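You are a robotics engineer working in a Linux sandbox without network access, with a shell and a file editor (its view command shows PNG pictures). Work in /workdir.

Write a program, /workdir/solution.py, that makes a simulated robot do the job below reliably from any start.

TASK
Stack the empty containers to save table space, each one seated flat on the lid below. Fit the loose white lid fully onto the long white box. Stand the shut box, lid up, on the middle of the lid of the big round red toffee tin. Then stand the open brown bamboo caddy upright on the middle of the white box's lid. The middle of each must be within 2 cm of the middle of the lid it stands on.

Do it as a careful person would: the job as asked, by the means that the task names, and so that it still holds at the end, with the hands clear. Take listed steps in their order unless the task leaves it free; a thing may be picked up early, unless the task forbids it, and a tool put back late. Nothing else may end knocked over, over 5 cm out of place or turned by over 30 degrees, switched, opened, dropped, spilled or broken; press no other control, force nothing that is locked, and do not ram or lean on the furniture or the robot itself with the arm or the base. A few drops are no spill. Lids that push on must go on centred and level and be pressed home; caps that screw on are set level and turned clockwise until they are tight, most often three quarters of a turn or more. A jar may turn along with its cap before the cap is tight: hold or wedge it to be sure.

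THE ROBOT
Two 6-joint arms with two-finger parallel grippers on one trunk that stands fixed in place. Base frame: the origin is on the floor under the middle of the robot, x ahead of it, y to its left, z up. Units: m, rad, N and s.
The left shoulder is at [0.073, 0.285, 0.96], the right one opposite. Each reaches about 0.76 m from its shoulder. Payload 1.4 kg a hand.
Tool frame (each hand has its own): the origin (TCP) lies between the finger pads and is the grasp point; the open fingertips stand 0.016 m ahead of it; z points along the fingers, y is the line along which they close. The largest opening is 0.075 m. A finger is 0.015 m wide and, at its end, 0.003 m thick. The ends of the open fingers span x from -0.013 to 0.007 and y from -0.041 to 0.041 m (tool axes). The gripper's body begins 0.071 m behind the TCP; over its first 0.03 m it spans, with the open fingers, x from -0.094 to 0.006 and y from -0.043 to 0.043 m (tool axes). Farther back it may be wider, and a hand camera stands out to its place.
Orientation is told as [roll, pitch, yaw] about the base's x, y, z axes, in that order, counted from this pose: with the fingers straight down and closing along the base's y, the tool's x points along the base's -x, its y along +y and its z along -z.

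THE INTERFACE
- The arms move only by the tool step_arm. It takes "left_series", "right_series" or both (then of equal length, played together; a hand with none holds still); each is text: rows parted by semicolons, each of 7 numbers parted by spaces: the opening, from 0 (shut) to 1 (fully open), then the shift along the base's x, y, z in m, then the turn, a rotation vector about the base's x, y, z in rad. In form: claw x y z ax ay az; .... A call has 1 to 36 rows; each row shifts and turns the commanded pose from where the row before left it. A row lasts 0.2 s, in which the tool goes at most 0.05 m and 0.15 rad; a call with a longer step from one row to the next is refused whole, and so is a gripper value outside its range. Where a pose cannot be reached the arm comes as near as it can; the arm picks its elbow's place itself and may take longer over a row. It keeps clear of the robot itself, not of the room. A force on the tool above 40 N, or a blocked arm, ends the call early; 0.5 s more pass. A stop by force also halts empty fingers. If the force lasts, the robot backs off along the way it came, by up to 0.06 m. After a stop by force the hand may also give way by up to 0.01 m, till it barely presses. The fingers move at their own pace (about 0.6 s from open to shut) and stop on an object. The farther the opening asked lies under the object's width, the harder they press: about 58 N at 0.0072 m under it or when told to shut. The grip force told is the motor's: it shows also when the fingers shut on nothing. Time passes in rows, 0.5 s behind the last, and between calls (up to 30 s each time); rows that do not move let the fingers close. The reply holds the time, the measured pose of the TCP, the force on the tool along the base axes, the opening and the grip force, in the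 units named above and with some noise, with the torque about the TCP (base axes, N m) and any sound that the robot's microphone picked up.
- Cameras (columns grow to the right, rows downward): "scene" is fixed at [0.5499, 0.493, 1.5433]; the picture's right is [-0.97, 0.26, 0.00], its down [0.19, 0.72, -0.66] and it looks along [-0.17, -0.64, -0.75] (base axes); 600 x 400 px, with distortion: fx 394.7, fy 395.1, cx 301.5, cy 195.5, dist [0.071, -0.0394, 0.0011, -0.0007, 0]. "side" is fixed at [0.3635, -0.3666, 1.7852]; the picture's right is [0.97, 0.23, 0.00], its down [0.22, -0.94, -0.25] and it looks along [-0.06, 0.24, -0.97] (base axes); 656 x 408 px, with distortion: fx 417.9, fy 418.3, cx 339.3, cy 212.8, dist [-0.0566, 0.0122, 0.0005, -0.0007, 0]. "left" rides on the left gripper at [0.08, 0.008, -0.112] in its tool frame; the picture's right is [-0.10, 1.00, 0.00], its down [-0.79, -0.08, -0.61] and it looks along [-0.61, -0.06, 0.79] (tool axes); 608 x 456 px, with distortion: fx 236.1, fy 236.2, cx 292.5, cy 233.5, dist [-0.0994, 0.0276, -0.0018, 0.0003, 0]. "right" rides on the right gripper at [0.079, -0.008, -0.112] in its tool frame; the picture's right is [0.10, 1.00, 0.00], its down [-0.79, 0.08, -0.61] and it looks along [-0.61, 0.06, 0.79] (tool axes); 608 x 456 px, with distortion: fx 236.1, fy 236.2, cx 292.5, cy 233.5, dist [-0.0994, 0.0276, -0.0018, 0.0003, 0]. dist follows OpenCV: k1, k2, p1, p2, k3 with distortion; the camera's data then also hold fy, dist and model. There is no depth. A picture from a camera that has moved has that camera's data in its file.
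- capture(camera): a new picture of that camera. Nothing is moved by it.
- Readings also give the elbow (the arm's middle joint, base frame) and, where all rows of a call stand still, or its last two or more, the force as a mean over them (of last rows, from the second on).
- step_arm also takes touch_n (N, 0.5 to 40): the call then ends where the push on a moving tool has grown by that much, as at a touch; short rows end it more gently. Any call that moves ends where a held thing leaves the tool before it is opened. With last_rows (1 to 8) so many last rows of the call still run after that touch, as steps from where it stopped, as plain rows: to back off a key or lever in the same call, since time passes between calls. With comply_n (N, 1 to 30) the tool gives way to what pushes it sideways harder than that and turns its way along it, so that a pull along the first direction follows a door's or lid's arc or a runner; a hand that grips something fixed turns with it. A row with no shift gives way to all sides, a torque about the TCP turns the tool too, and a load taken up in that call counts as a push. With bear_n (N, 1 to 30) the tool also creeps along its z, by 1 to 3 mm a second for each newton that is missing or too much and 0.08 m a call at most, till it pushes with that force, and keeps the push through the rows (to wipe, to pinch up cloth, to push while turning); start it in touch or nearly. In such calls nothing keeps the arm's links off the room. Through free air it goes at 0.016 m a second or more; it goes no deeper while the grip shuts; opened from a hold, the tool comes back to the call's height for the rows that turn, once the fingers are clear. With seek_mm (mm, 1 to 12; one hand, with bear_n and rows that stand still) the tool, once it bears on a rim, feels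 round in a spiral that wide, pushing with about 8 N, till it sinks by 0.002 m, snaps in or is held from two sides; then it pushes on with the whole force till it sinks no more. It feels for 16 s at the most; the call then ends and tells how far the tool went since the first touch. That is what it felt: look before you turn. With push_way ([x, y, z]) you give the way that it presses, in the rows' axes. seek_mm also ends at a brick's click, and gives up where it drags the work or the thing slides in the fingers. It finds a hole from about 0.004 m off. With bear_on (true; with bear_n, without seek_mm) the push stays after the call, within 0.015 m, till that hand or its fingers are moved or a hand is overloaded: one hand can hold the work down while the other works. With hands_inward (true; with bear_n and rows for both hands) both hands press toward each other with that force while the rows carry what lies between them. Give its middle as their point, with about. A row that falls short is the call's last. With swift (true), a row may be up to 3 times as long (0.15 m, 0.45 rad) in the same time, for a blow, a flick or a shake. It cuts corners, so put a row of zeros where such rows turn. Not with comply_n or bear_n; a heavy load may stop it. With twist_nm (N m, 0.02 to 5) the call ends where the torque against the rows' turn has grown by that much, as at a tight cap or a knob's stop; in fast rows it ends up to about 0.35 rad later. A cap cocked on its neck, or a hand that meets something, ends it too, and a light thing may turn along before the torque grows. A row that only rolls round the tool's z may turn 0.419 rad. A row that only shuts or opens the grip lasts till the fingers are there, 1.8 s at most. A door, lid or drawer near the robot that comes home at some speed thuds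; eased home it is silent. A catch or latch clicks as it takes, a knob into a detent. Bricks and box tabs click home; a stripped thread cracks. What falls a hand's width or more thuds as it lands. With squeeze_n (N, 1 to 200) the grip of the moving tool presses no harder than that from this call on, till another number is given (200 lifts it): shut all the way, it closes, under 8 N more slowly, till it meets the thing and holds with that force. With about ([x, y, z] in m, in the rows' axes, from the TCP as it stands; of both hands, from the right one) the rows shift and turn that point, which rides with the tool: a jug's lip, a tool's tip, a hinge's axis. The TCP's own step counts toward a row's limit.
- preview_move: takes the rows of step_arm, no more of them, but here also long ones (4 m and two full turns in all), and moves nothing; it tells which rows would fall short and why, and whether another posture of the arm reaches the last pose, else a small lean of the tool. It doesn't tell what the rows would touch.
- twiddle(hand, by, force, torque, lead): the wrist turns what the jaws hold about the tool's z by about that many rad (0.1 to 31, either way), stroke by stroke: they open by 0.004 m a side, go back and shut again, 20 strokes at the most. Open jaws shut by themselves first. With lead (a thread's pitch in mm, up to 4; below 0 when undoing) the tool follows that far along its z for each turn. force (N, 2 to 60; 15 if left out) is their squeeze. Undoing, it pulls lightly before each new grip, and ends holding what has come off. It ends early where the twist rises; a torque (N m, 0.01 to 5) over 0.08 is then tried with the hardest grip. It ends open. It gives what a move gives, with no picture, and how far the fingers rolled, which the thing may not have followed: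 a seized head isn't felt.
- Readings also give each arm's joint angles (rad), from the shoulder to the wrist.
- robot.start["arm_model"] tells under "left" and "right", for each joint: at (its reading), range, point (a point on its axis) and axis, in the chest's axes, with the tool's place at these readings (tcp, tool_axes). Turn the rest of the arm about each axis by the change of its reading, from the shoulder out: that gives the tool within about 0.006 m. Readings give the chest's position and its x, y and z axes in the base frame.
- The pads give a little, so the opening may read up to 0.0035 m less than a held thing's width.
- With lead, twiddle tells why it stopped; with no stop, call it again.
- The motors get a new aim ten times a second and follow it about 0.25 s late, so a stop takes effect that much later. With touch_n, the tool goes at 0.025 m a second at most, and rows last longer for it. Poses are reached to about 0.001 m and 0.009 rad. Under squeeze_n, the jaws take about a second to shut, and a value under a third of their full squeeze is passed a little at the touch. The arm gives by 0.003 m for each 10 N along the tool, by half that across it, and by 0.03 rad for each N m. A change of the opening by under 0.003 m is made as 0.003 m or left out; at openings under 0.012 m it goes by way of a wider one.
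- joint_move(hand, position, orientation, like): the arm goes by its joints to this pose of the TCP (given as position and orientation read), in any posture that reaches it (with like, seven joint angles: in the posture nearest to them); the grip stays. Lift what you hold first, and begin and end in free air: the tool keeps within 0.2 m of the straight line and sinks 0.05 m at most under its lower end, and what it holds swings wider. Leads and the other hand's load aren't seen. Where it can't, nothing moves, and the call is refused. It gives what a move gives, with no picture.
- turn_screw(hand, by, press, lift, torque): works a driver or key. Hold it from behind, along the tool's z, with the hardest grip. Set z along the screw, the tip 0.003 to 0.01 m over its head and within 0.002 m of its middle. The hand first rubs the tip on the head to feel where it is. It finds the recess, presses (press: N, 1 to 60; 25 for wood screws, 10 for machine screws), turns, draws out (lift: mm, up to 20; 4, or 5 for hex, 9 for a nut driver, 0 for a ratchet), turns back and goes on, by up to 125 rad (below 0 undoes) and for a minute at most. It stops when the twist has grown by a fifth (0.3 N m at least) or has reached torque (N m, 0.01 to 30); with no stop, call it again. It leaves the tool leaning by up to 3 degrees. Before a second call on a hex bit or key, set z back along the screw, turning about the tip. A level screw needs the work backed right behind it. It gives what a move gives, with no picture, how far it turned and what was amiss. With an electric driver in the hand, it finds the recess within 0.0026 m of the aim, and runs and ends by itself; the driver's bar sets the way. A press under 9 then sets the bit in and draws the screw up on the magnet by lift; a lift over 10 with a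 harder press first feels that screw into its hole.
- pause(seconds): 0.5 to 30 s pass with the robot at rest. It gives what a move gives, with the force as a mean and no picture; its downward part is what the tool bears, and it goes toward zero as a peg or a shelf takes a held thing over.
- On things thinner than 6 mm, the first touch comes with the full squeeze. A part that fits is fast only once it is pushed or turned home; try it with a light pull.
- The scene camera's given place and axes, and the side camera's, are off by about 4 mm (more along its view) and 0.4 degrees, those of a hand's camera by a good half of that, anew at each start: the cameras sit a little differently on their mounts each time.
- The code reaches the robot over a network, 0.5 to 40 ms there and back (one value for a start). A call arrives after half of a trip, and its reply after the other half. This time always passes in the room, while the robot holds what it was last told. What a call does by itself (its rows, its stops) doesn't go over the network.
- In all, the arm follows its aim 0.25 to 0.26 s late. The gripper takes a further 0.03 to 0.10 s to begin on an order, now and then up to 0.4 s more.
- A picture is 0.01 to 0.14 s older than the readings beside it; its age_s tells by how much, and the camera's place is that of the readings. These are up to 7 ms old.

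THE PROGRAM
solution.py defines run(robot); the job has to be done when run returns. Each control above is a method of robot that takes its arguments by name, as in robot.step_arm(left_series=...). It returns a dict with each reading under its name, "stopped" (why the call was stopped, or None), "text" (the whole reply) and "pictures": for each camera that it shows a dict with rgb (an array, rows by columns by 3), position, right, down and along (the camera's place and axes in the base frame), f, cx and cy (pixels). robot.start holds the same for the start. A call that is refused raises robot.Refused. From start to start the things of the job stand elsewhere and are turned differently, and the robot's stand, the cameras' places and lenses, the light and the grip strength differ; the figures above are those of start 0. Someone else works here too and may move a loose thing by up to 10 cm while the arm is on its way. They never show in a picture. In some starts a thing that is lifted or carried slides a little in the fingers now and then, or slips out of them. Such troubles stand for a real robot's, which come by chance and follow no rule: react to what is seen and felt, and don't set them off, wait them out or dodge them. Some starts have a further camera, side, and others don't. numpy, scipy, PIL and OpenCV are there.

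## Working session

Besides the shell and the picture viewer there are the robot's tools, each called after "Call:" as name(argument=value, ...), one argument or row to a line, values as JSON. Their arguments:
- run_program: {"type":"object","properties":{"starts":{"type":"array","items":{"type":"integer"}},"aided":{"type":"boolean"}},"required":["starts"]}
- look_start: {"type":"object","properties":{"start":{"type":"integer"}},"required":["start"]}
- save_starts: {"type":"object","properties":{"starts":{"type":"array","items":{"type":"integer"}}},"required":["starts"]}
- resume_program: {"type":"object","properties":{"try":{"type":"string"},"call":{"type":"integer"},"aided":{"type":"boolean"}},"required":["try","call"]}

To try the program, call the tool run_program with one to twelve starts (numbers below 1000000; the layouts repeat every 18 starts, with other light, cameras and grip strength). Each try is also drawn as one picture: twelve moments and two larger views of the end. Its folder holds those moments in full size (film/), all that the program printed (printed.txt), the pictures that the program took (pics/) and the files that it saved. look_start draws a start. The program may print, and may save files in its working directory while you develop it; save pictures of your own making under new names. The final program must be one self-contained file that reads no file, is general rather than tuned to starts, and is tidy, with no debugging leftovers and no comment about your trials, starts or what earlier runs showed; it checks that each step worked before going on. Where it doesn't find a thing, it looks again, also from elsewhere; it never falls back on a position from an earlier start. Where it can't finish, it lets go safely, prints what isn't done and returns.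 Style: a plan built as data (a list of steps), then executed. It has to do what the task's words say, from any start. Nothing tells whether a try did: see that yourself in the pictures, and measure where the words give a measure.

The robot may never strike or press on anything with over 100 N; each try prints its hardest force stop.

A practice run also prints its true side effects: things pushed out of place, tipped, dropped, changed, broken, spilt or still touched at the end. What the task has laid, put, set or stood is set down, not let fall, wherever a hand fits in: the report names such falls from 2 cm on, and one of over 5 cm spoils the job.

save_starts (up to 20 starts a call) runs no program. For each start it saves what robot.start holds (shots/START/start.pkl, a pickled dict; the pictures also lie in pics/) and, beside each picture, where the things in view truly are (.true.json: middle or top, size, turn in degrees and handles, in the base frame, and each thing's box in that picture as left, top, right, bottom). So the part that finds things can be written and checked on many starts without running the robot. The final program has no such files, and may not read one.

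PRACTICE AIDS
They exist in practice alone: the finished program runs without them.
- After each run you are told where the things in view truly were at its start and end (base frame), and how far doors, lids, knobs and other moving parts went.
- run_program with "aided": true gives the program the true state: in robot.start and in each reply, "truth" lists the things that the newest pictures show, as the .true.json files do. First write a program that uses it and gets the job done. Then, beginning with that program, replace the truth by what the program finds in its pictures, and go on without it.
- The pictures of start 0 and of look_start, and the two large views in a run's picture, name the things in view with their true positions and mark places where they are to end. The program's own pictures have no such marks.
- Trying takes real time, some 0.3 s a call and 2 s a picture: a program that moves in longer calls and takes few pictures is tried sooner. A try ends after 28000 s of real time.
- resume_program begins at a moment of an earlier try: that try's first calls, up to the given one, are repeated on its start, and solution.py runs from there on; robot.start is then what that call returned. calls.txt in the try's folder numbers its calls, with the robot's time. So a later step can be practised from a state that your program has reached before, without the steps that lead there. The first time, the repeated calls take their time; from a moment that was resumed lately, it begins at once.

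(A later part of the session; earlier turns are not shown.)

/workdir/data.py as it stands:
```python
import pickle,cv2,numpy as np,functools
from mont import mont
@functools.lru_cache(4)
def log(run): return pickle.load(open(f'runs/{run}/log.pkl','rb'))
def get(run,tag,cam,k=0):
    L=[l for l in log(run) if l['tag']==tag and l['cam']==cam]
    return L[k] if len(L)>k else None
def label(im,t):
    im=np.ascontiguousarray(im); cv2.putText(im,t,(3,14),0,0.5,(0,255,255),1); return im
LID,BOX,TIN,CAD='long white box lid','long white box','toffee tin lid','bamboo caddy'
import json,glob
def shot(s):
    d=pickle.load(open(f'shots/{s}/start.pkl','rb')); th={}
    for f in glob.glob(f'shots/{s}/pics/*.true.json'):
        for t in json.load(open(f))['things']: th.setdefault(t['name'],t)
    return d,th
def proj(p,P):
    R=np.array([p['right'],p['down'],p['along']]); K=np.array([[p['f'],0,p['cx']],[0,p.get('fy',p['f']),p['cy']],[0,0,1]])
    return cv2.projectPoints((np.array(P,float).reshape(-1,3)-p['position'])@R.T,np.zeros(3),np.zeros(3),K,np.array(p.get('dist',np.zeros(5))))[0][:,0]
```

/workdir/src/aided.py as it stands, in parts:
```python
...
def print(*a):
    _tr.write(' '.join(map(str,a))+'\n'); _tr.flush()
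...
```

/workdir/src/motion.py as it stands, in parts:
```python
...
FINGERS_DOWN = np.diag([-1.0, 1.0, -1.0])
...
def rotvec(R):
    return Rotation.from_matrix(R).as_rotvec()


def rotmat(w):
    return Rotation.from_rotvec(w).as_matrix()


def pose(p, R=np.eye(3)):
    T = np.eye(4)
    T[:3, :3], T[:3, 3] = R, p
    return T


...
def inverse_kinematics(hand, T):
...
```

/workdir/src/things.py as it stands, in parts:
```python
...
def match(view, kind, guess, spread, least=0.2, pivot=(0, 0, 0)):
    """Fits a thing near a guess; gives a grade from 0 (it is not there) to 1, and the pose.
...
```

View /workdir/view/a.png

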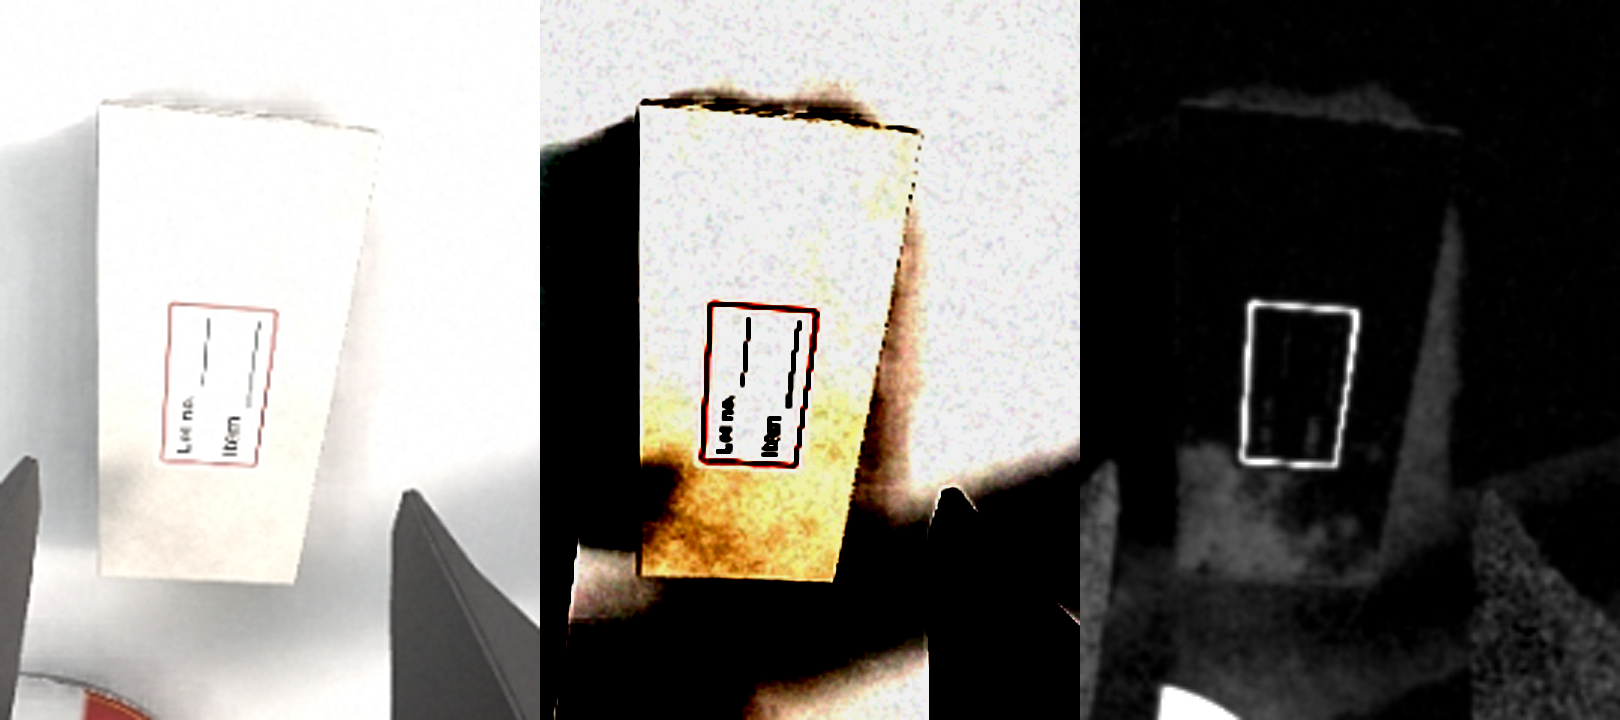

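```bash
cd /workdir && cat s9.py; grep -v ' survey ' runs/024_start28/trace.txt | awk '$1>20 && $1<62' | cut -c1-190 | head -70
```

```text
from lib import *
import sys
for run in sys.argv[1:]:
  box=None
  for i,L in enumerate(views(run)):
    F=L['fits']
    if len(F)>=2 and F[0]['kind']=='lid' and F[1]['kind']=='box':
        m=[f for f in F[1:] if f['what']=='match']
        box=max(m,key=lambda f:f['grade'])['T'] if m else None
    elif len(F)==1 and F[0]['kind']=='lid' and F[0]['what']=='match' and box is not None:
        r=inv(box)@F[0]['T']; t=L['truth']; 
        print(run[-7:],i,'g%.2f'%F[0]['grade'],'depth %.1f'%(52-r[2,3]*1e3),'xy',r[:2,3]*1e3,'rot',np.degrees(rotvec(r[:3,:3])),'TRUE depth %.0f'%(1e3*(t[NB]['centre'][2]+.026-t[NL]['centre'][2]+.009)),'d',1e3*np.subtract(t[NL]['centre'],t[NB]['centre'])[:2],'tilt',t[NL]['tilt'],t[NB]['tilt'],'yaw',t[NL]['yaw']-t[NB]['yaw']); box=None
 20.9     mv r c15 [ 373.6 -184.   792.2] err [ 0.2 -1.  -0.8] f [-0.6 -0.9 -0.7] 
 20.9   #8 right locate lid g0.99 [ 372.4 -184.9  750.6] y92.4 t3.4 d [0.3 0.2 0. ] TRUE [ 370. -180.  759.] y-90 t0
 22.7     mv r c17 [ 374.9 -181.8  773.4] err [1.3 0.9 0.4] f [0.3 0.1 1.7] 
 23.7     mv r c18 [ 372.  -183.9  767. ] err [-1.6 -1.2 -1. ] f [-4.3 -2.1  3.6] 
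 24.5     mv r c19 [ 372.4 -183.8  767.4] err [-1.2 -1.1 -0.6] f [-4.1 -1.4  2.3] 
 26.4   grip right 0 gap 0.0644
 28.1     mv r c21 [ 370.5 -184.3  785.6] err [-3.1 -1.3 -1.8] f [-0.2 -0.8 -3.3] 
 28.1   #9 right match lid g0.78 [ 369.7 -184.9  766.7] y92.4 t3.5 d [-0.7  0.5 -2.1] TRUE [ 367. -182.  777.] y-90 t0
 28.1   hold lid [-0.5  0.  18.9] [ 0.3 -0.3  0. ] gap 0.0644
 30.4     mv r c23 [ 369.6 -185.1  861.2] err [-0.9 -0.8 -1.7] f [-0.5  0.  -2.8] 
 32.3     mv r c24 [ 411.4 -243.9  864.8] err [ 0.8  1.4 -0.8] f [-5.4 -1.1 -0.7] 
 32.3   #10 right match lid g0.72 [ 411.2 -244.4  847.3] y89.9 t2.5 d [0.7 0.  1.3] TRUE [ 408. -240.  857.] y-92 t0
 32.3   hold lid [-0.4 -0.6 17.5] [ 2.1 -0.5 -0. ] gap 0.0644
 32.3   #10 right locate box g0.73 [ 503.  -255.4  746.3] y92.1 t3.3 d [ 1.  -4.3 -2.7] TRUE [ 503. -251.  776.] y-90 t0
 35.0     mv r c26 [ 497.6 -237.5  845.1] err [2.9 0.6 2.8] f [-3.6  0.2  1. ] 
 35.0   #11 right match lid g0.47 [ 501.1 -235.3  828.3] y93.2 t13.3 d [-0.1  0.4  0.3] TRUE [ 496. -235.  840.] y-88 t14
 35.0   hold lid [-0.8 -0.5 17.3] [ 2.  -1.3  0.4] gap 0.0644
 35.0   #11 right match box g0.49 [ 503.8 -256.4  746.7] y91.8 t3.0 d [ 0.8 -1.   0.4] TRUE [ 503. -251.  776.] y-90 t0
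 35.0   #11 right match box g0.49 [ 503.8 -256.4  746.7] y91.8 t3.1 d [0.5 6.  0.1] TRUE [ 503. -251.  776.] y-90 t0
 35.0   #11 right match box g0.49 [ 503.8 -256.4  746.7] y91.8 t3.0 d [ 1.  -8.   0.7] TRUE [ 503. -251.  776.] y-90 t0
 35.0   #11 right match box g0.00 [ 503.7 -269.3  747.3] y92.1 t3.3 d [0.2 0.  0.4] TRUE [ 503. -251.  776.] y-90 t0
 35.0   #11 right match box g0.00 [ 501.1 -240.   745.8] y92.1 t3.4 d [-1.4  1.4  0. ] TRUE [ 503. -251.  776.] y-90 t0
 37.1     mv r c28 [ 495.2 -260.4  838.2] err [ 0.5  0.1 -0.1] f [ 4.7  1.3 -0.2] 
 38.4     mv r c29 [ 494.9 -261.2  824.5] err [ 0.7 -0.1  1.2] f [0.3 0.8 1.6] 
 39.4     mv r c30 [ 493.9 -254.2  820.8] err [-0.  -0.  -1.7] f [ 1.4 -0.9  1.8] T
 40.5     mv r c31 [ 492.7 -252.   817.2] err [-1.7 -0.3 -2.5] f [-6.7 -2.1 -0.8] T
 41.6     mv r c32 [ 493.  -249.1  815.5] err [-1.9 -0.2 -1.4] f [-3.8 -1.2  0.9] T
 42.8     mv r c33 [ 493.2 -248.   812.2] err [-3.2 -0.2 -2.4] f [-4.6 -2.   0.2] T
 43.9     mv r c34 [ 501.4 -248.2  812.9] err [-1.9 -0.6 -1.5] f [-2.9 -0.8 -0.8] T
 45.5     mv r c35 [ 508.1 -248.   813.5] err [ 1.3 -0.4  1.7] f [-8.2 -2.4  1.2] T
 47.0     mv r c36 [ 512.4 -247.4  815.7] err [2.  0.2 6.3] f [-9.5 -2.9  2.7] T
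 48.7     mv r c37 [ 516.6 -246.9  818.1] err [ 4.4  0.7 11.7] f [-6.1 -1.3  3.7] T
 49.7     mv r c38 [ 516.8 -246.9  818.3] err [0.2 0.  3.2] f [-0.8  0.1  2.8] T
 51.0     mv r c39 [ 517.  -247.   818.1] err [ 0.4 -0.1  6. ] f [2.7 0.8 4.2] T
 51.0   lower True z 818.1
 51.0   #12 right match lid g0.61 [ 516.4 -247.8  801.8] y92.2 t3.3 d [-0.4 -0.6  1. ] TRUE [ 514. -245.  811.] y-90 t0
 51.0   hold lid [-0.2 -0.  16.3] [ 0.2 -0.8 -0.2] gap 0.0656
 51.0 HOOK False depth vs first look -4.3
 52.6     mv r c41 [ 514.2 -248.4  853.1] err [-2.8 -1.4 -4.5] f [-2.6 -0.7 -2.7] 
 55.0     mv r c42 [ 416.6 -253.6  868.1] err [4.2 0.4 7. ] f [7.2 0.4 0.3] 
 55.7     mv r c43 [ 410.8 -252.4  860.9] err [-1.6  1.6 -0.2] f [ 1.3 -0.6  1.5] 
 55.7   #13 right match lid g0.74 [ 410.3 -252.3  843.9] y92.3 t2.3 d [ 0.1  0.8 -0.7] TRUE [ 408. -251.  853.] y-90 t4
 55.7   hold lid [-1.  -0.2 16.9] [ 0.4 -4.6 -0.2] gap 0.0656
 55.7   #13 right locate box g0.75 [ 514.4 -246.5  744.5] y92.1 t3.0 d [11.4  8.9 -1.8] TRUE [ 514. -246.  776.] y-90 t0
 58.7     mv r c45 [ 505.4 -228.7  838.2] err [-0.2  0.1 -1.7] f [-2.8  0.1  0.3] 
 58.7   #14 right match lid g0.51 [ 508.6 -227.6  821.8] y93.5 t12.5 d [-0.2 -0.1  0.2] TRUE [ 504. -226.  832.] y-88 t15
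 58.7   hold lid [-0.9  0.  16.7] [-0.  -4.7 -0.1] gap 0.0656
 58.7   #14 right match box g0.45 [ 515.5 -251.6  747.2] y91.6 t3.5 d [ 1.  -5.1  2.7] TRUE [ 514. -246.  776.] y-90 t0
 58.7   #14 right match box g0.45 [ 515.4 -251.6  747.1] y91.6 t3.5 d [0.8 1.9 2.4] TRUE [ 514. -246.  776.] y-90 t0
 58.7   #14 right match box g0.00 [ 514.5 -240.6  744.4] y92.1 t3.1 d [ 0.3 -1.1  0.2] TRUE [ 514. -246.  776.] y-90 t0
 58.7   #14 right match box g0.00 [ 515.3 -260.3  747.6] y92.1 t3.3 d [0.4 0.2 2.6] TRUE [ 514. -246.  776.] y-90 t0
 58.7   #14 right match box g0.00 [ 514.2 -235.   744.1] y92.1 t3.0 d [ 0.3 -2.4  0.1] TRUE [ 514. -246.  776.] y-90 t0
 59.6     mv r c47 [ 505.5 -232.7  840. ] err [-1.8  0.2 -2.3] f [-1.5  0.6 -2.8] 
 59.6   #15 right match lid g0.45 [ 508.8 -231.9  823.7] y92.8 t12.3 d [ 0.  -0.   0.1] TRUE [ 504. -230.  833.] y-89 t15
 59.6   hold lid [-0.8 -0.  16.7] [ 0.  -4.7 -0. ] gap 0.0656
 59.6   #15 right match box g0.42 [ 515.5 -252.1  748. ] y91.5 t3.4 d [ 0.  -0.5  0.8] TRUE [ 514. -246.  776.] y-90 t0
 59.6   #15 right match box g0.42 [ 515.5 -252.1  748. ] y91.5 t3.5 d [-0.2  6.5  0.5] TRUE [ 514. -246.  776.] y-90 t0
 59.6   #15 right match box g0.42 [ 515.5 -252.1  748. ] y91.5 t3.4 d [ 0.2 -7.5  1.2] TRUE [ 514. -246.  776.] y-90 t0
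 59.6   #15 right match box g0.00 [ 515.8 -265.6  748.5] y91.6 t3.5 d [-0.   0.   0.7] TRUE [ 514. -246.  776.] y-90 t0
 59.6   #15 right match box g0.00 [ 514.9 -237.9  746.5] y91.6 t3.5 d [-0.2 -0.3  0. ] TRUE [ 514. -246.  776.] y-90 t0
 61.5     mv r c49 [ 506.5 -254.8  840.2] err [-0.2 -0.1  1.1] f [ 4.7  1.7 -0.1] 
```

```bash
cd /workdir && python s9.py $(ls runs | grep -E '^02[124]_') 2>&1 | cut -c1-200
```

```text
start14 12 g0.74 depth 10.5 xy [ 4.4 -8.5] rot [1.2 0.6 0.2] TRUE depth 16 d [2. 0.] tilt 3 3 yaw 0.0
start17 11 g0.88 depth 16.4 xy [  3.1 -10.9] rot [ 0.2  0.9 -0.3] TRUE depth 17 d [0. 0.] tilt 1 1 yaw 0.0
_start4 16 g0.63 depth 15.3 xy [ 3.6 -7.6] rot [ 1.1  0.8 -0.1] TRUE depth 16 d [ 0. -1.] tilt 2 2 yaw 0.0
_start6 12 g0.73 depth 18.6 xy [  7.  -11.6] rot [-1.2  0.2  0.2] TRUE depth 16 d [0. 0.] tilt 1 0 yaw 0.0
_start7 12 g0.76 depth 15.0 xy [  4.9 -11.1] rot [-1.   0.6  0.6] TRUE depth 16 d [ 0. -1.] tilt 1 0 yaw 1.0
_start8 29 g0.85 depth 37.3 xy [152.7  92.8] rot [-1.2 -0.9  0.2] TRUE depth 34 d [-103.  147.] tilt 0 0 yaw 0.0
_start0 10 g0.80 depth 14.4 xy [ 5.8 -9. ] rot [-0.3  0.1  0. ] TRUE depth 15 d [1. 0.] tilt 2 1 yaw 0.0
start10 12 g0.64 depth 11.2 xy [  5.2 -10.1] rot [0.3 0.2 0.3] TRUE depth 17 d [1. 0.] tilt 1 1 yaw 0.0
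start11 11 g0.64 depth 13.7 xy [  7.3 -10.3] rot [0.3 0.3 0.6] TRUE depth 15 d [1. 1.] tilt 2 2 yaw 0.0
start12 11 g0.76 depth 3.9 xy [ 6.5 -9.2] rot [-0.3  0.1  0. ] TRUE depth -0 d [7. 0.] tilt 1 0 yaw -1.0
start12 14 g0.74 depth 18.9 xy [ 5.6 -9.3] rot [-0.8  0.   0.4] TRUE depth 16 d [0. 0.] tilt 1 0 yaw 0.0
start15 12 g0.00 depth 15.1 xy [8.4 7.5] rot [ 1.2 -0.  -0.1] TRUE depth 16 d [0. 0.] tilt 1 0 yaw 0.0
start16 12 g0.79 depth 15.9 xy [  6.4 -13. ] rot [-1.1  0.4 -0. ] TRUE depth 16 d [-1.  0.] tilt 0 0 yaw 0.0
_start2 33 g0.64 depth 9.8 xy [ 5.8 -6.8] rot [0.3 0.3 0.4] TRUE depth 15 d [1. 0.] tilt 2 2 yaw 0.0
_start2 37 g0.62 depth 9.9 xy [ 7.1 -8.9] rot [-0.3  0.   0.5] TRUE depth 15 d [0. 0.] tilt 1 0 yaw 0.0
_start2 41 g0.65 depth 10.6 xy [ 7.4 -6.1] rot [-0.5  0.1  0.4] TRUE depth 15 d [0. 0.] tilt 1 0 yaw 0.0
_start5 12 g0.92 depth 16.7 xy [ 6.1 -4. ] rot [-0.2  0.7 -0.1] TRUE depth 15 d [ 1. -1.] tilt 0 0 yaw 0.0
_start8 11 g0.50 depth -3.7 xy [  5.9 -11.1] rot [3.1 1.8 0.3] TRUE depth -6 d [14.  5.] tilt 3 0 yaw 1.0
_start8 15 g0.77 depth 19.2 xy [ 6.1 -7.5] rot [-0.4 -0.3  0.3] TRUE depth 16 d [0. 0.] tilt 0 0 yaw 0.0
_start9 10 g0.88 depth 15.6 xy [  6.5 -10.3] rot [0.2 0.3 0.6] TRUE depth 16 d [0. 0.] tilt 0 0 yaw 0.0
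start13 10 g0.77 depth 4.9 xy [ 8.5 10.4] rot [ 3.3  0.8 -0. ] TRUE depth 9 d [2. 1.] tilt 2 14 yaw 0.0
start13 13 g0.84 depth 3.9 xy [5.8 8. ] rot [-0.3  0.2 -0.2] TRUE depth 1 d [4. 0.] tilt 2 0 yaw 0.0
start13 16 g0.75 depth 5.2 xy [ 7.4 14.4] rot [ 3.   0.5 -0.5] TRUE depth 9 d [4. 0.] tilt 1 15 yaw 0.0
start13 19 g0.85 depth 17.3 xy [5.4 8.3] rot [ 0.6 -0.1  0. ] TRUE depth 14 d [1. 0.] tilt 1 0 yaw 0.0
start20 12 g0.63 depth 10.4 xy [4.3 8.3] rot [ 1.  -0.3  0.3] TRUE depth 15 d [0. 0.] tilt 1 0 yaw 0.0
start21 13 g0.63 depth 13.4 xy [ 6.5 -7. ] rot [0.7 0.1 0. ] TRUE depth 16 d [0. 0.] tilt 1 1 yaw 0.0
start22 17 g0.76 depth 16.8 xy [ 2.7 -9.1] rot [0.7 1.  0.5] TRUE depth 16 d [0. 0.] tilt 1 1 yaw 0.0
start23 11 g0.74 depth 16.3 xy [ 5.7 -7.4] rot [1.7 0.4 0.2] TRUE depth 15 d [1. 0.] tilt 2 2 yaw 0.0
start24 12 g0.74 depth 17.4 xy [ 5.3 -6.6] rot [-1.1  0.2 -0.5] TRUE depth 15 d [0. 0.] tilt 1 0 yaw 0.0
start25 14 g0.62 depth 14.0 xy [  6.2 -10.1] rot [0.6 0.7 0.7] TRUE depth 15 d [1. 0.] tilt 1 1 yaw 0.0
start26 11 g0.75 depth 18.2 xy [ 5.  -7.1] rot [ 0.8  0.3 -0. ] TRUE depth 15 d [1. 0.] tilt 2 2 yaw 0.0
start27 10 g0.62 depth 13.1 xy [  7.6 -11. ] rot [ 0.5 -0.9  0.5] TRUE depth 14 d [1. 1.] tilt 1 0 yaw 0.0
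start28 12 g0.61 depth -3.9 xy [  6.  -10.9] rot [0.1 0.2 0.4] TRUE depth 6 d [3. 1.] tilt 0 11 yaw 0.0
start28 16 g0.70 depth -1.8 xy [  5.3 -12.7] rot [-2.  -0.3  0.2] TRUE depth 7 d [3. 1.] tilt 2 10 yaw 0.0
start28 19 g0.74 depth 10.4 xy [ 6.9 -5.2] rot [-0.6  0.2  0.1] TRUE depth 15 d [ 0. -1.] tilt 1 0 yaw 0.0
start29 11 g0.60 depth 15.4 xy [ 5.7 -7.1] rot [1.1 0.8 0.7] TRUE depth 16 d [0. 0.] tilt 2 2 yaw 0.0
start30 12 g0.74 depth 18.5 xy [ 3.6 -8.5] rot [ 0.5  0.1 -0.2] TRUE depth 16 d [0. 0.] tilt 2 2 yaw 0.0
```

```bash
cd /workdir && grep -v ' survey ' runs/024_start13/trace.txt | grep -v 'g0.00' | awk '$1>24 && $1<125' | grep -v 'hold\|match lid' | cut -c1-150 | awk '!/match box/ || (prev!=$2); {prev=$2}' | head -90
```

```text
 24.2     mv r c15 [ 367.  -226.5  769.1] err [-1.1  0.  -1. ] f [ 0.7 -0.1 -2.5] 
 26.9   grip right 0 gap 0.0643
 28.6     mv r c17 [ 370.4 -223.7  793.4] err [-1.1  0.4 -0.4] f [ 0.9 -0.2 -2.7] 
 30.8     mv r c19 [ 370.4 -223.8  865.9] err [-0.  -0.1  0.5] f [ 0.4  0.2 -2.2] 
 32.4     mv r c20 [ 415.7 -239.   859.9] err [ 0.2  1.2 -2. ] f [-0.9 -0.1  0.1] 
 32.4   #8 right locate box g0.69 [ 513.  -228.3  755.5] y-88.2 t2.1 d [-1.7  9.5  4.2] TRUE [ 510. -233.  776.] y-90 t0
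 35.0     mv r c22 [ 499.7 -243.3  850.4] err [ 1.1  0.4 -1.1] f [-4.9 -0.2  0.4] 
 35.0   #9 right match box g0.39 [ 512.7 -229.   754.4] y-88.1 t2.0 d [-0.3 -0.6 -1.1] TRUE [ 510. -233.  776.] y-90 t0
 36.9     mv r c24 [ 498.  -222.7  845.2] err [ 1.7 -0.2 -1. ] f [3.3 0.1 0.8] 
 37.6     mv r c25 [ 495.3 -223.3  845.1] err [-1.  -0.8 -1.1] f [-2.2 -1.6 -2.3] 
 38.3     mv r c26 [ 498.1 -223.9  847.1] err [ 1.8 -1.4  0.9] f [-1.   0.3 -1.1] 
 39.1     mv r c27 [ 498.  -222.2  847.1] err [1.7 0.3 0.9] f [ 2.2 -0.3 -0.2] 
 40.4     mv r c28 [ 497.2 -221.5  831.3] err [0.3 0.9 0.1] f [-1.8  0.6  2.4] 
 41.3     mv r c29 [ 496.  -228.4  829.4] err [-1.1  1.  -1.3] f [ 3.1  1.4 -1.4] T
 42.5     mv r c30 [ 495.8 -231.7  826.4] err [-2.2  0.3 -1.7] f [-4.3  0.2  1.7] T
 44.6     mv r c31 [ 499.  -237.5  821.2] err [ 0.2 -2.6 -4.2] f [-0.3  0.3  1.2] T
 45.6     mv r c32 [ 496.7 -239.   816.8] err [-3.8 -3.  -6.4] f [-3.9 -0.1  0.6] T
 46.9     mv r c33 [ 504.3 -237.5  816.2] err [-3.2 -1.7 -7.3] f [-1.4  0.7  0.8] T
 48.4     mv r c34 [ 510.9 -236.7  817.2] err [-0.3 -1.  -4. ] f [-8.8 -0.2  1.4] T
 50.0     mv r c35 [ 515.8 -237.5  818.4] err [ 0.8 -2.  -0.7] f [-9.1 -0.2  2.6] T
 51.7     mv r c36 [ 520.3 -236.7  819.1] err [ 3.1 -1.3  2.9] f [-3.4 -0.9  2.5] T
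 52.6     mv r c37 [ 520.1 -238.   819. ] err [-0.2 -1.3  2.9] f [3.9 0.  6.1] T
 53.9     mv r c38 [ 520.2 -237.7  818.9] err [-0.1 -1.   5.8] f [1.4 0.2 6.4] T
 53.9   lower True z 818.9
 53.9 HOOK False depth vs first look 5.9
 56.0     mv r c40 [ 515.7 -238.6  857.9] err [-4.5 -0.9 -9.7] f [ 0.7  0.6 -2.7] 
 56.9     mv r c41 [ 520.4 -238.4  869. ] err [ 0.2 -0.7  1.4] f [-7.4  0.7 -2.2] 
 59.4     mv r c42 [ 415.7 -235.   868.2] err [ 1.1 -1.8  3.6] f [ 3.1 -0.7 -0.7] 
 59.4   #11 right locate box g0.67 [ 522.7 -231.6  756.3] y-87.6 t1.9 d [ 9.7 -3.2  0.8] TRUE [ 519. -240.  776.] y-90 t0
 62.2     mv r c44 [ 507.9 -246.8  855. ] err [-1.3  0.8  3.2] f [-3.9 -1.3 -0.1] 
 62.2   #12 right match box g0.36 [ 521.9 -235.8  754.9] y-87.7 t1.8 d [-0.8 -4.2 -1.5] TRUE [ 519. -240.  776.] y-90 t0
 63.8     mv r c46 [ 507.6 -229.   845. ] err [ 1.2  1.  -0.3] f [-4.6 -1.   0.3] 
 64.7     mv r c47 [ 505.8 -231.7  843.8] err [-0.6 -1.7 -1.5] f [-2.7  0.  -0.7] 
 65.4     mv r c48 [ 506.1 -229.   845.9] err [-0.3  1.   0.6] f [ 1.9 -0.1 -1.7] 
 66.7     mv r c49 [ 507.6 -230.3  831.7] err [ 0.7 -0.4  1.4] f [ 0.5 -1.   2.4] 
 67.5     mv r c50 [ 505.6 -229.5  828.2] err [-1.3  0.4 -2.1] f [-4.9 -1.5 -0.1] 
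 68.2     mv r c51 [ 506.4 -230.5  828.8] err [-0.5 -0.6 -1.5] f [-3.   0.3 -1.1] 
 68.9     mv r c52 [ 507.4 -228.3  830. ] err [ 0.5  1.6 -0.3] f [ 5.2  0.7 -1.5] 
 70.9     mv r c53 [ 505.9 -235.6  829.9] err [-1.2  1.3  0.2] f [-0.1  0.3 -0.6] T
 72.0     mv r c54 [ 506.5 -238.5  828.9] err [-1.5  0.8  1.8] f [1.1 0.8 0.5] T
 73.2     mv r c55 [ 508.2 -241.2  826.7] err [-0.7  1.   2.4] f [-3.8  0.5  1.3] T
 74.1     mv r c56 [ 512.4 -242.9  826.6] err [1.9 0.3 4.4] f [-3.6  0.6  0.1] T
 75.0     mv r c57 [ 517.9 -242.   825.7] err [0.4 1.  3.3] f [-3.4 -0.6  0.7] T
 76.5     mv r c58 [ 520.9 -243.3  823.9] err [-0.2 -0.5  3.8] f [-5.2  0.3 -0.1] T
 78.1     mv r c59 [ 525.6 -240.8  823.9] err [0.8 1.8 6. ] f [-4.5 -0.3  0.8] T
 79.8     mv r c60 [ 527.6 -242.6  820.7] err [ 0.8 -0.1  5.6] f [-10.4  -0.3   0.8] T
 80.8     mv r c61 [ 528.  -243.5  821. ] err [ 0.4 -0.9  3.3] f [-5.  -0.4  2.2] T
 82.2     mv r c62 [ 528.2 -241.8  820.4] err [0.6 0.8 5.7] f [-2.7  0.3  3.3] T
 82.2   lower True z 820.4
 82.2 HOOK False depth vs first look 5.1
 84.2     mv r c64 [ 528.5 -240.9  869.7] err [0.3 0.9 1.1] f [ 0.3 -0.7 -2.4] 
 86.5     mv r c65 [ 425.4 -236.6  872.1] err [0.5 1.1 6.1] f [ 5.2 -0.4 -0.4] 
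 87.2     mv r c66 [ 426.4 -237.8  871.2] err [ 1.5 -0.1  5.2] f [-2.8 -0.5  1. ] 
 87.2   #14 right locate box g0.62 [ 527.5 -237.8  755.6] y-88.1 t1.2 d [ 4.8 -6.3 -0.7] TRUE [ 525. -244.  776.] y-90 t0
 90.0     mv r c68 [ 516.5 -251.7  852.3] err [1.6 1.7 1. ] f [-4.5  0.2  0.8] 
 90.0   #15 right match box g0.31 [ 526.6 -240.6  754.7] y-88.1 t1.1 d [-0.8 -2.8 -0.9] TRUE [ 525. -244.  776.] y-90 t0
 91.7     mv r c70 [ 511.9 -234.3  845.3] err [-0.5  0.2 -0. ] f [-3.9 -0.9  0.4] 
 93.0     mv r c71 [ 513.3 -233.6  831.1] err [0.6 0.9 0.8] f [ 1.4 -0.5  2.2] 
 94.9     mv r c72 [ 511.8 -241.9  825.1] err [-1.1 -0.4 -4.7] f [-0.7  1.   2.7] T
 96.0     mv r c73 [ 513.2 -243.7  821.3] err [-0.5  0.2 -5.8] f [-6.7 -0.7  2.9] T
 97.2     mv r c74 [ 513.6 -247.2  819. ] err [-1.  -0.4 -5.4] f [-2.3  0.1  0.8] T
 98.1     mv r c75 [ 514.3 -248.2  816.7] err [-1.9 -0.3 -5.5] f [-3.8  0.8  0.8] T
 99.2     mv r c76 [ 521.5 -247.4  816.4] err [-1.7  0.2 -5.9] f [-4.9 -0.1  0.8] T
100.8     mv r c77 [ 527.9 -247.2  817.8] err [ 1.2  0.3 -2.2] f [-6.8 -0.6  1.1] T
102.3     mv r c78 [ 534.5 -245.7  818.5] err [4.1 1.7 0.7] f [-9.5 -0.1  1.8] T
104.0     mv r c79 [ 538.5 -247.9  818.9] err [ 6.1 -0.6  4. ] f [-7.6 -0.4  3. ] T
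105.0     mv r c80 [ 539.5 -246.9  819.1] err [1.  1.  3.2] f [4.  0.1 6.2] T
106.3     mv r c81 [ 539.3 -248.   818.9] err [ 0.8 -0.1  6. ] f [-0.3  1.4  6.3] T
106.3   lower True z 818.9
106.3 HOOK False depth vs first look 6.0
108.3     mv r c83 [ 536.8 -248.7  858.7] err [-2.5 -0.7 -9.1] f [ 0.1  0.  -2.4] 
109.2     mv r c84 [ 538.5 -249.1  866.6] err [-0.8 -1.1 -1.2] f [-6.7 -0.7 -1.4] 
111.6     mv r c85 [ 432.3 -242.7  871. ] err [ 1.4 -0.   4.6] f [ 6.  -0.3  0.2] 
111.6   #17 right locate box g0.66 [ 539.6 -240.4  756.4] y-88.4 t1.7 d [12.1 -2.6  0.8] TRUE [ 536. -248.  776.] y-90 t0
114.4     mv r c87 [ 526.4 -255.5  855.3] err [0.2 0.9 3.3] f [-4.2 -0.7  0.4] 
114.4   #18 right match box g0.38 [ 538.5 -244.5  754.8] y-88.4 t1.7 d [-1.1 -4.1 -1.6] TRUE [ 536. -248.  776.] y-90 t0
116.3     mv r c89 [ 524.4 -237.9  846.1] err [1.1 0.5 0.8] f [-2.9 -1.   0.1] 
117.6     mv r c90 [ 523.6 -238.7  829.9] err [-0.1 -0.4 -0.4] f [0.7 0.1 1.7] 
118.5     mv r c91 [ 524.  -245.3  829. ] err [ 0.   0.  -0.8] f [2.4 1.4 0.2] T
119.7     mv r c92 [ 524.9 -247.4  826.3] err [ 0.1  0.4 -0.8] f [-5.7  1.3  1.1] T
120.8     mv r c93 [ 525.5 -251.   823.8] err [-0.1 -0.3 -0.6] f [-8.2  0.6 -0.2] T
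121.7     mv r c94 [ 528.  -251.8  820.7] err [ 0.7 -0.  -1.5] f [2.1 0.7 0.1] T
122.7     mv r c95 [ 533.8 -251.9  820.1] err [-0.5 -0.3 -2.3] f [-8.6 -0.2  1.8] T
124.2     mv r c96 [ 537.5 -250.6  818.7] err [-0.3  0.9 -1.4] f [-6.3 -0.5 -1.8] T
```

```bash
cd /workdir && cat > s12.py <<'EOF'
from lib import *
import sys
def series(run,hand='right'):
    MV,st=pickle.load(open(f'runs/{run}/moves.pkl','rb'))
    R=Rotation.from_euler('xyz',st[hand+'_orientation']).as_matrix()@FINGERS_DOWN
    aim=pose(st[hand+'_position'],R); out=[]
    for h,rows,p,o,j,f,stop,n in MV:
        if h!=hand: continue
        A=[]
        for r in rows:
            aim=pose(aim[:3,3]+r[1:4],rotmat(r[4:7])@aim[:3,:3]); A.append(inverse_kinematics(hand,aim)[0])
        T=pose(p,Rotation.from_euler('xyz',o).as_matrix()@FINGERS_DOWN)
        out.append((n,np.array(A),inverse_kinematics(hand,T)[0],np.array(j),T,aim))
    return out
if __name__=='__main__':
    S=series(sys.argv[1]); pa=pq=None
    for n,A,q,j,T,aim in S:
        if pa is not None and int(sys.argv[2])<=n<=int(sys.argv[3]): print(n,len(A),'daim',(A[-1]-pa)*1e3,'dq',(q-pq)*1e3,'lag',(A[-1]-q)*1e3)
        pa,pq=A[-1],q
EOF
python s12.py 024_start13 20 58
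```

```text
20 5 daim [ -72.8  178.7 -187.    32.8   26.   -38.8] dq [ -64.   162.3 -188.    30.    22.3  -32.4] lag [-16.    1.2  21.  -16.8  10.6 -13.7]
22 9 daim [  51.8  113.1 -108.5 -253.6 -161.     0.8] dq [  42.8  116.3 -118.4 -235.5 -151.9    2.7] lag [ -7.   -2.   30.9 -34.9   1.4 -15.7]
24 6 daim [ 54.2   9.8  19.2 -14.9 -16.3  66.2] dq [ 49.4   3.3  21.4 -29.6  -6.4  53. ] lag [ -2.1   4.6  28.7 -20.2  -8.5  -2.5]
25 1 daim [  4.5 -20.1 -11.7  15.4  -9.1   5.1] dq [  6.2  -2.1  -1.5  16.3 -17.4   7.8] lag [ -3.7 -13.5  18.5 -21.   -0.2  -5.1]
26 1 daim [-6.4 -1.  -3.  -7.5  8.3 -8. ] dq [-3.5  0.8 -7.5 -0.8  3.6 -1.3] lag [ -6.7 -15.3  23.1 -27.6   4.5 -11.8]
27 1 daim [ 6.4 -2.9 12.3  0.2  4.6 -1.4] dq [ 3.3 -0.7  1.8 -3.4  1.2 -1.6] lag [ -3.6 -17.5  33.6 -24.1   7.9 -11.6]
28 4 daim [ -6.4  52.9  24.  -51.9   3.3   1.9] dq [ -0.5  29.   23.5 -47.2   6.   -0.4] lag [ -9.5   6.4  34.1 -28.7   5.1  -9.3]
29 2 daim [-18.9 -23.2   6.5  -5.1   4.9 -19.3] dq [-16.   -1.7  10.2  -6.9   1.7 -12.8] lag [-12.4 -15.2  30.4 -27.    8.3 -15.8]
30 3 daim [-25.7  31.2   4.1 -17.9  50.4 -25.2] dq [-25.5   7.3   6.6 -15.7  46.5 -29. ] lag [-12.6   8.6  27.9 -29.1  12.1 -12. ]
31 3 daim [-26.3  11.1 -10.2 -15.3  50.9 -25.5] dq [-36.7  15.5  11.4 -42.2  60.3 -34.9] lag [-2.2  4.2  6.2 -2.3  2.7 -2.5]
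32 2 daim [-17.8  14.   -5.8   0.2  39.7 -17.2] dq [-15.9  12.3   2.4  -2.6  33.5 -15.3] lag [-4.1  5.8 -1.9  0.5  8.9 -4.4]
33 4 daim [  6.5  21.9 -37.7  15.8  -0.    8.1] dq [  2.2  26.3 -40.8  14.5   1.9   0.7] lag [0.3 1.5 1.1 1.8 7.  3.1]
34 5 daim [   0.2   74.6 -138.6  151.2   -7.2   -0.2] dq [   2.3   65.1 -133.6  136.4   -2.8    0.2] lag [-1.9 11.  -3.9 16.6  2.6  2.7]
35 5 daim [   0.2   77.3 -138.   139.2    6.5   -0.1] dq [  -2.5   65.8 -131.7  133.7    1.     3.2] lag [  0.8  22.5 -10.2  22.    8.1  -0.7]
36 6 daim [   0.1   80.9 -138.7  136.3   -0.3   -0.2] dq [   1.2   76.8 -146.7  139.9    0.8   -0.4] lag [-0.2 26.6 -2.3 18.5  7.  -0.5]
37 2 daim [ -2.8 -17.3  45.9 -57.3  -0.5  -3.4] dq [ -2.8 -14.   26.6 -26.6   0.1  -0.5] lag [ -0.2  23.3  17.  -12.2   6.4  -3.4]
38 4 daim [ 0.   4.4 -7.6 -0.8 -0.8  0. ] dq [ 0.7 -1.2  2.8 -3.6 -0.   0.7] lag [-0.8 29.   6.6 -9.4  5.6 -4.1]
40 7 daim [  -2.3 -110.3  -74.1  144.8    0.3   -0.1] dq [ -2.1 -58.7 -59.7 127.5   1.1  -2.2] lag [ -1.  -22.6  -7.8   7.9   4.7  -2. ]
41 2 daim [  2.1   7.1 -40.8  30.6  -7.1   2.2] dq [  0.1  -5.7 -34.2  24.9   0.    0.5] lag [  1.   -9.8 -14.4  13.6  -2.4  -0.3]
42 9 daim [  24.4 -348.1  548.9 -143.6   -4.1   25.8] dq [  20.2 -340.1  533.7 -136.    -4.9   18.6] lag [  5.1 -17.8   0.8   5.9  -1.7   6.8]
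44 10 daim [   7.4  172.6 -156.6 -248.6 -124.6   -9.8] dq [  10.   146.1 -144.  -240.  -124.1   -0.7] lag [  2.5   8.6 -11.8  -2.7  -2.2  -2.3]
46 5 daim [ 47.   28.1  -9.1  14.9 -20.   64.4] dq [ 46.2  33.  -15.1   6.2 -17.6  52.5] lag [ 3.3  3.8 -5.8  6.  -4.7  9.5]
47 1 daim [ -6.3 -23.4  12.2   0.3  -1.2   4.5] dq [-3.7 -3.4  9.2 -0.2 -4.6 12. ] lag [  0.7 -16.3  -2.8   6.4  -1.3   2. ]
48 1 daim [  6.3  -1.1 -12.6   0.4   8.1  -8. ] dq [ 5.3 -3.1 -3.2  3.1  1.6  0.4] lag [  1.8 -14.3 -12.2   3.7   5.1  -6.4]
49 4 daim [ -6.2  48.8  36.9 -58.1   1.8  -7.7] dq [ -4.8  23.8  25.7 -56.9   4.1 -10.8] lag [ 0.5 10.7 -1.1  2.6  2.8 -3.2]
50 1 daim [  6.4   4.2 -12.5   8.4  -8.    7.9] dq [ 3.3 10.2 -5.7 10.9 -2.9  1.2] lag [ 3.5  4.7 -7.8  0.1 -2.3  3.5]
51 1 daim [ -6.4 -23.5  12.3  -8.4   4.8   1.9] dq [-2.6 -1.3  0.4 -1.8  0.7  4.4] lag [ -0.2 -17.6   4.1  -6.6   1.8   1.1]
52 1 daim [ 6.3 -4.7  2.7 -4.3 -1.4 -8.1] dq [  5.2  -7.2  10.3 -16.8  -1.6   0.4] lag [  0.9 -15.1  -3.4   6.    2.   -7.4]
53 3 daim [-23.6  15.1  -8.3   7.4   8.9 -19.6] dq [-16.8   0.9  -4.4  13.2   2.4 -21.8] lag [-5.8 -0.9 -7.3  0.2  8.5 -5.2]
54 3 daim [-24.3  15.9  16.5 -24.7  49.7 -24.7] dq [-25.4   3.8   4.3 -13.2  49.7 -26.3] lag [ -4.8  11.2   4.9 -11.3   8.5  -3.6]
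55 3 daim [-25.   10.9   1.3 -13.9  50.  -25.1] dq [-25.9  10.6   0.8 -15.5  52.6 -20.7] lag [-3.9 11.6  5.5 -9.6  5.8 -8. ]
56 2 daim [-16.9  13.8 -18.9  -7.   39.2 -17. ] dq [-19.2  15.7 -17.7  -2.7  41.2 -23.7] lag [ -1.6   9.7   4.3 -13.9   3.7  -1.4]
57 2 daim [  3.4  23.2 -40.2  25.4  -8.1   8.3] dq [  2.7  22.3 -34.8  16.4  -2.7   6.1] lag [-0.8 10.6 -1.1 -4.9 -1.7  0.8]
58 5 daim [  -2.5   80.8 -148.3  154.8   -1.4   -7.6] dq [  -1.9   74.7 -139.1  147.4   -2.9   -2.8] lag [ -1.4  16.6 -10.3   2.5  -0.3  -4. ]
```

```bash
cd /workdir && cat > s13.py <<'EOF'
from s12 import *
import re
run=sys.argv[1]; S=series(run)
clk={}
for l in open(f'runs/{run}/calls.txt'):
    m=re.match(r'\s*(\d+)\D+?([\d.]+)',l)
    if m: clk[int(m[1])]=l.strip()[:60]
pa=None
for n,A,q,j,T,aim in S:
    if int(sys.argv[2])<=n<=int(sys.argv[3]): print(n,len(A),'lag',(A[-1]-q)*1e3,'xyz',(aim-T)[:3,3]*1e3,'rot',rotvec(aim[:3,:3]@T[:3,:3].T)*1e3,'|',clk.get(n))
EOF
python s13.py 024_start13 0 34; head -5 runs/024_start13/calls.txt | cut -c1-200
```

```text
2 10 lag [-6.2 -6.9 -7.8  7.   5.6 -6.5] xyz [-0.4 -0.7  3.5] rot [ 4.3 -8.9  1.1] | 2 5.5 s step_arm
7 26 lag [ 1.6  9.3  9.  -7.8 -2.5  9.2] xyz [-1.2 -0.  -5. ] rot [-3.3 10.2 -7.6] | 7 16.1 s step_arm
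9 6 lag [  0.3  12.7   7.5 -10.4  10.  -10.7] xyz [-2.7  1.6 -4.8] rot [ 9.1 10.2 11.2] | 9 18.1 s step_arm
11 10 lag [ -1.6   5.8  12.9 -12.7   8.   -8.5] xyz [-3.6  0.5 -3.7] rot [7.3 6.2 7.1] | 11 20.9 s step_arm
13 5 lag [ 0.6  5.   9.9 -6.1 -2.4  1.3] xyz [-3.7 -0.5 -3.3] rot [-3.1  8.6 -0.8] | 13 22.8 s step_arm
14 1 lag [-3.2 10.3  7.7 -5.4  0.5  1.2] xyz [-3.7 -1.2 -4.3] rot [-0.5 12.6 -4.4] | 14 23.5 s step_arm
15 1 lag [  0.7 -11.3  -2.8  -2.8   6.5  -1.4] xyz [3.8 1.6 4.2] rot [  7.8 -16.3   2.4] | 15 24.2 s step_arm
16 3 lag [ -5.9  -7.5  18.5 -23.8   6.9  -6.1] xyz [-0.7 -0.8 -0.5] rot [  7.7 -12.3   0.5] | 16 26.9 s step_arm
17 6 lag [ -7.5  -7.7  14.6 -19.7   6.9  -7.6] xyz [ 0.1 -1.2 -0. ] rot [  7.7 -12.3   0.5] | 17 28.6 s step_arm
19 8 lag [ -7.2 -15.1  19.9 -19.6   6.9  -7.4] xyz [-0.8 -1.2  0.3] rot [  7.9 -14.3   0.5] | 19 30.8 s step_arm
20 5 lag [-16.    1.2  21.  -16.8  10.6 -13.7] xyz [-3.1 -4.  -4.7] rot [10.1  4.9 -1.9] | 20 32.4 s step_arm
22 9 lag [ -7.   -2.   30.9 -34.9   1.4 -15.7] xyz [-2.5 -3.  -6.1] rot [-2.5 -4.5  8.4] | 22 35.0 s step_arm
24 6 lag [ -2.1   4.6  28.7 -20.2  -8.5  -2.5] xyz [-5.5 -3.1 -9.2] rot [-10.4  12.3  -2. ] | 24 36.9 s step_arm
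25 1 lag [ -3.7 -13.5  18.5 -21.   -0.2  -5.1] xyz [ 0.1 -1.7  1.6] rot [  0.3 -15.4   1.1] | 25 37.6 s step_arm
26 1 lag [ -6.7 -15.3  23.1 -27.6   4.5 -11.8] xyz [ 0.1 -2.2  1.5] rot [  3.2 -18.1   5.8] | 26 38.3 s step_arm
27 1 lag [ -3.6 -17.5  33.6 -24.1   7.9 -11.6] xyz [-4.4 -0.8 -0.9] rot [ 5.2 -6.   9.6] | 27 39.1 s step_arm
28 4 lag [ -9.5   6.4  34.1 -28.7   5.1  -9.3] xyz [ -6.2  -4.  -10.5] rot [ 1.  13.1  0.8] | 28 40.4 s step_arm
29 2 lag [-12.4 -15.2  30.4 -27.    8.3 -15.8] xyz [-2.6 -4.3 -0.5] rot [ 4.7 -9.5  5. ] | 29 41.3 s step_arm
30 3 lag [-12.6   8.6  27.9 -29.1  12.1 -12. ] xyz [-4.5 -3.8 -9.3] rot [7.9 8.8 2.1] | 30 42.5 s step_arm
31 3 lag [-2.2  4.2  6.2 -2.3  2.7 -2.5] xyz [-2.3 -0.6 -3.3] rot [1.5 8.2 0.9] | 31 44.6 s step_arm
32 2 lag [-4.1  5.8 -1.9  0.5  8.9 -4.4] xyz [-0.3 -0.4 -1.6] rot [7.3 4.5 2.4] | 32 45.6 s step_arm
33 4 lag [0.3 1.5 1.1 1.8 7.  3.1] xyz [-1.   1.2 -0.7] rot [ 7.4  4.7 -0.9] | 33 46.9 s step_arm
34 5 lag [-1.9 11.  -3.9 16.6  2.6  2.7] xyz [-3.9 -0.6 -4.3] rot [ 2.3 23.8 -4. ] | 34 48.4 s step_arm
1 3.0 s step_arm
2 5.5 s step_arm
3 5.5 s capture
4 5.6 s capture
5 5.7 s capture
```

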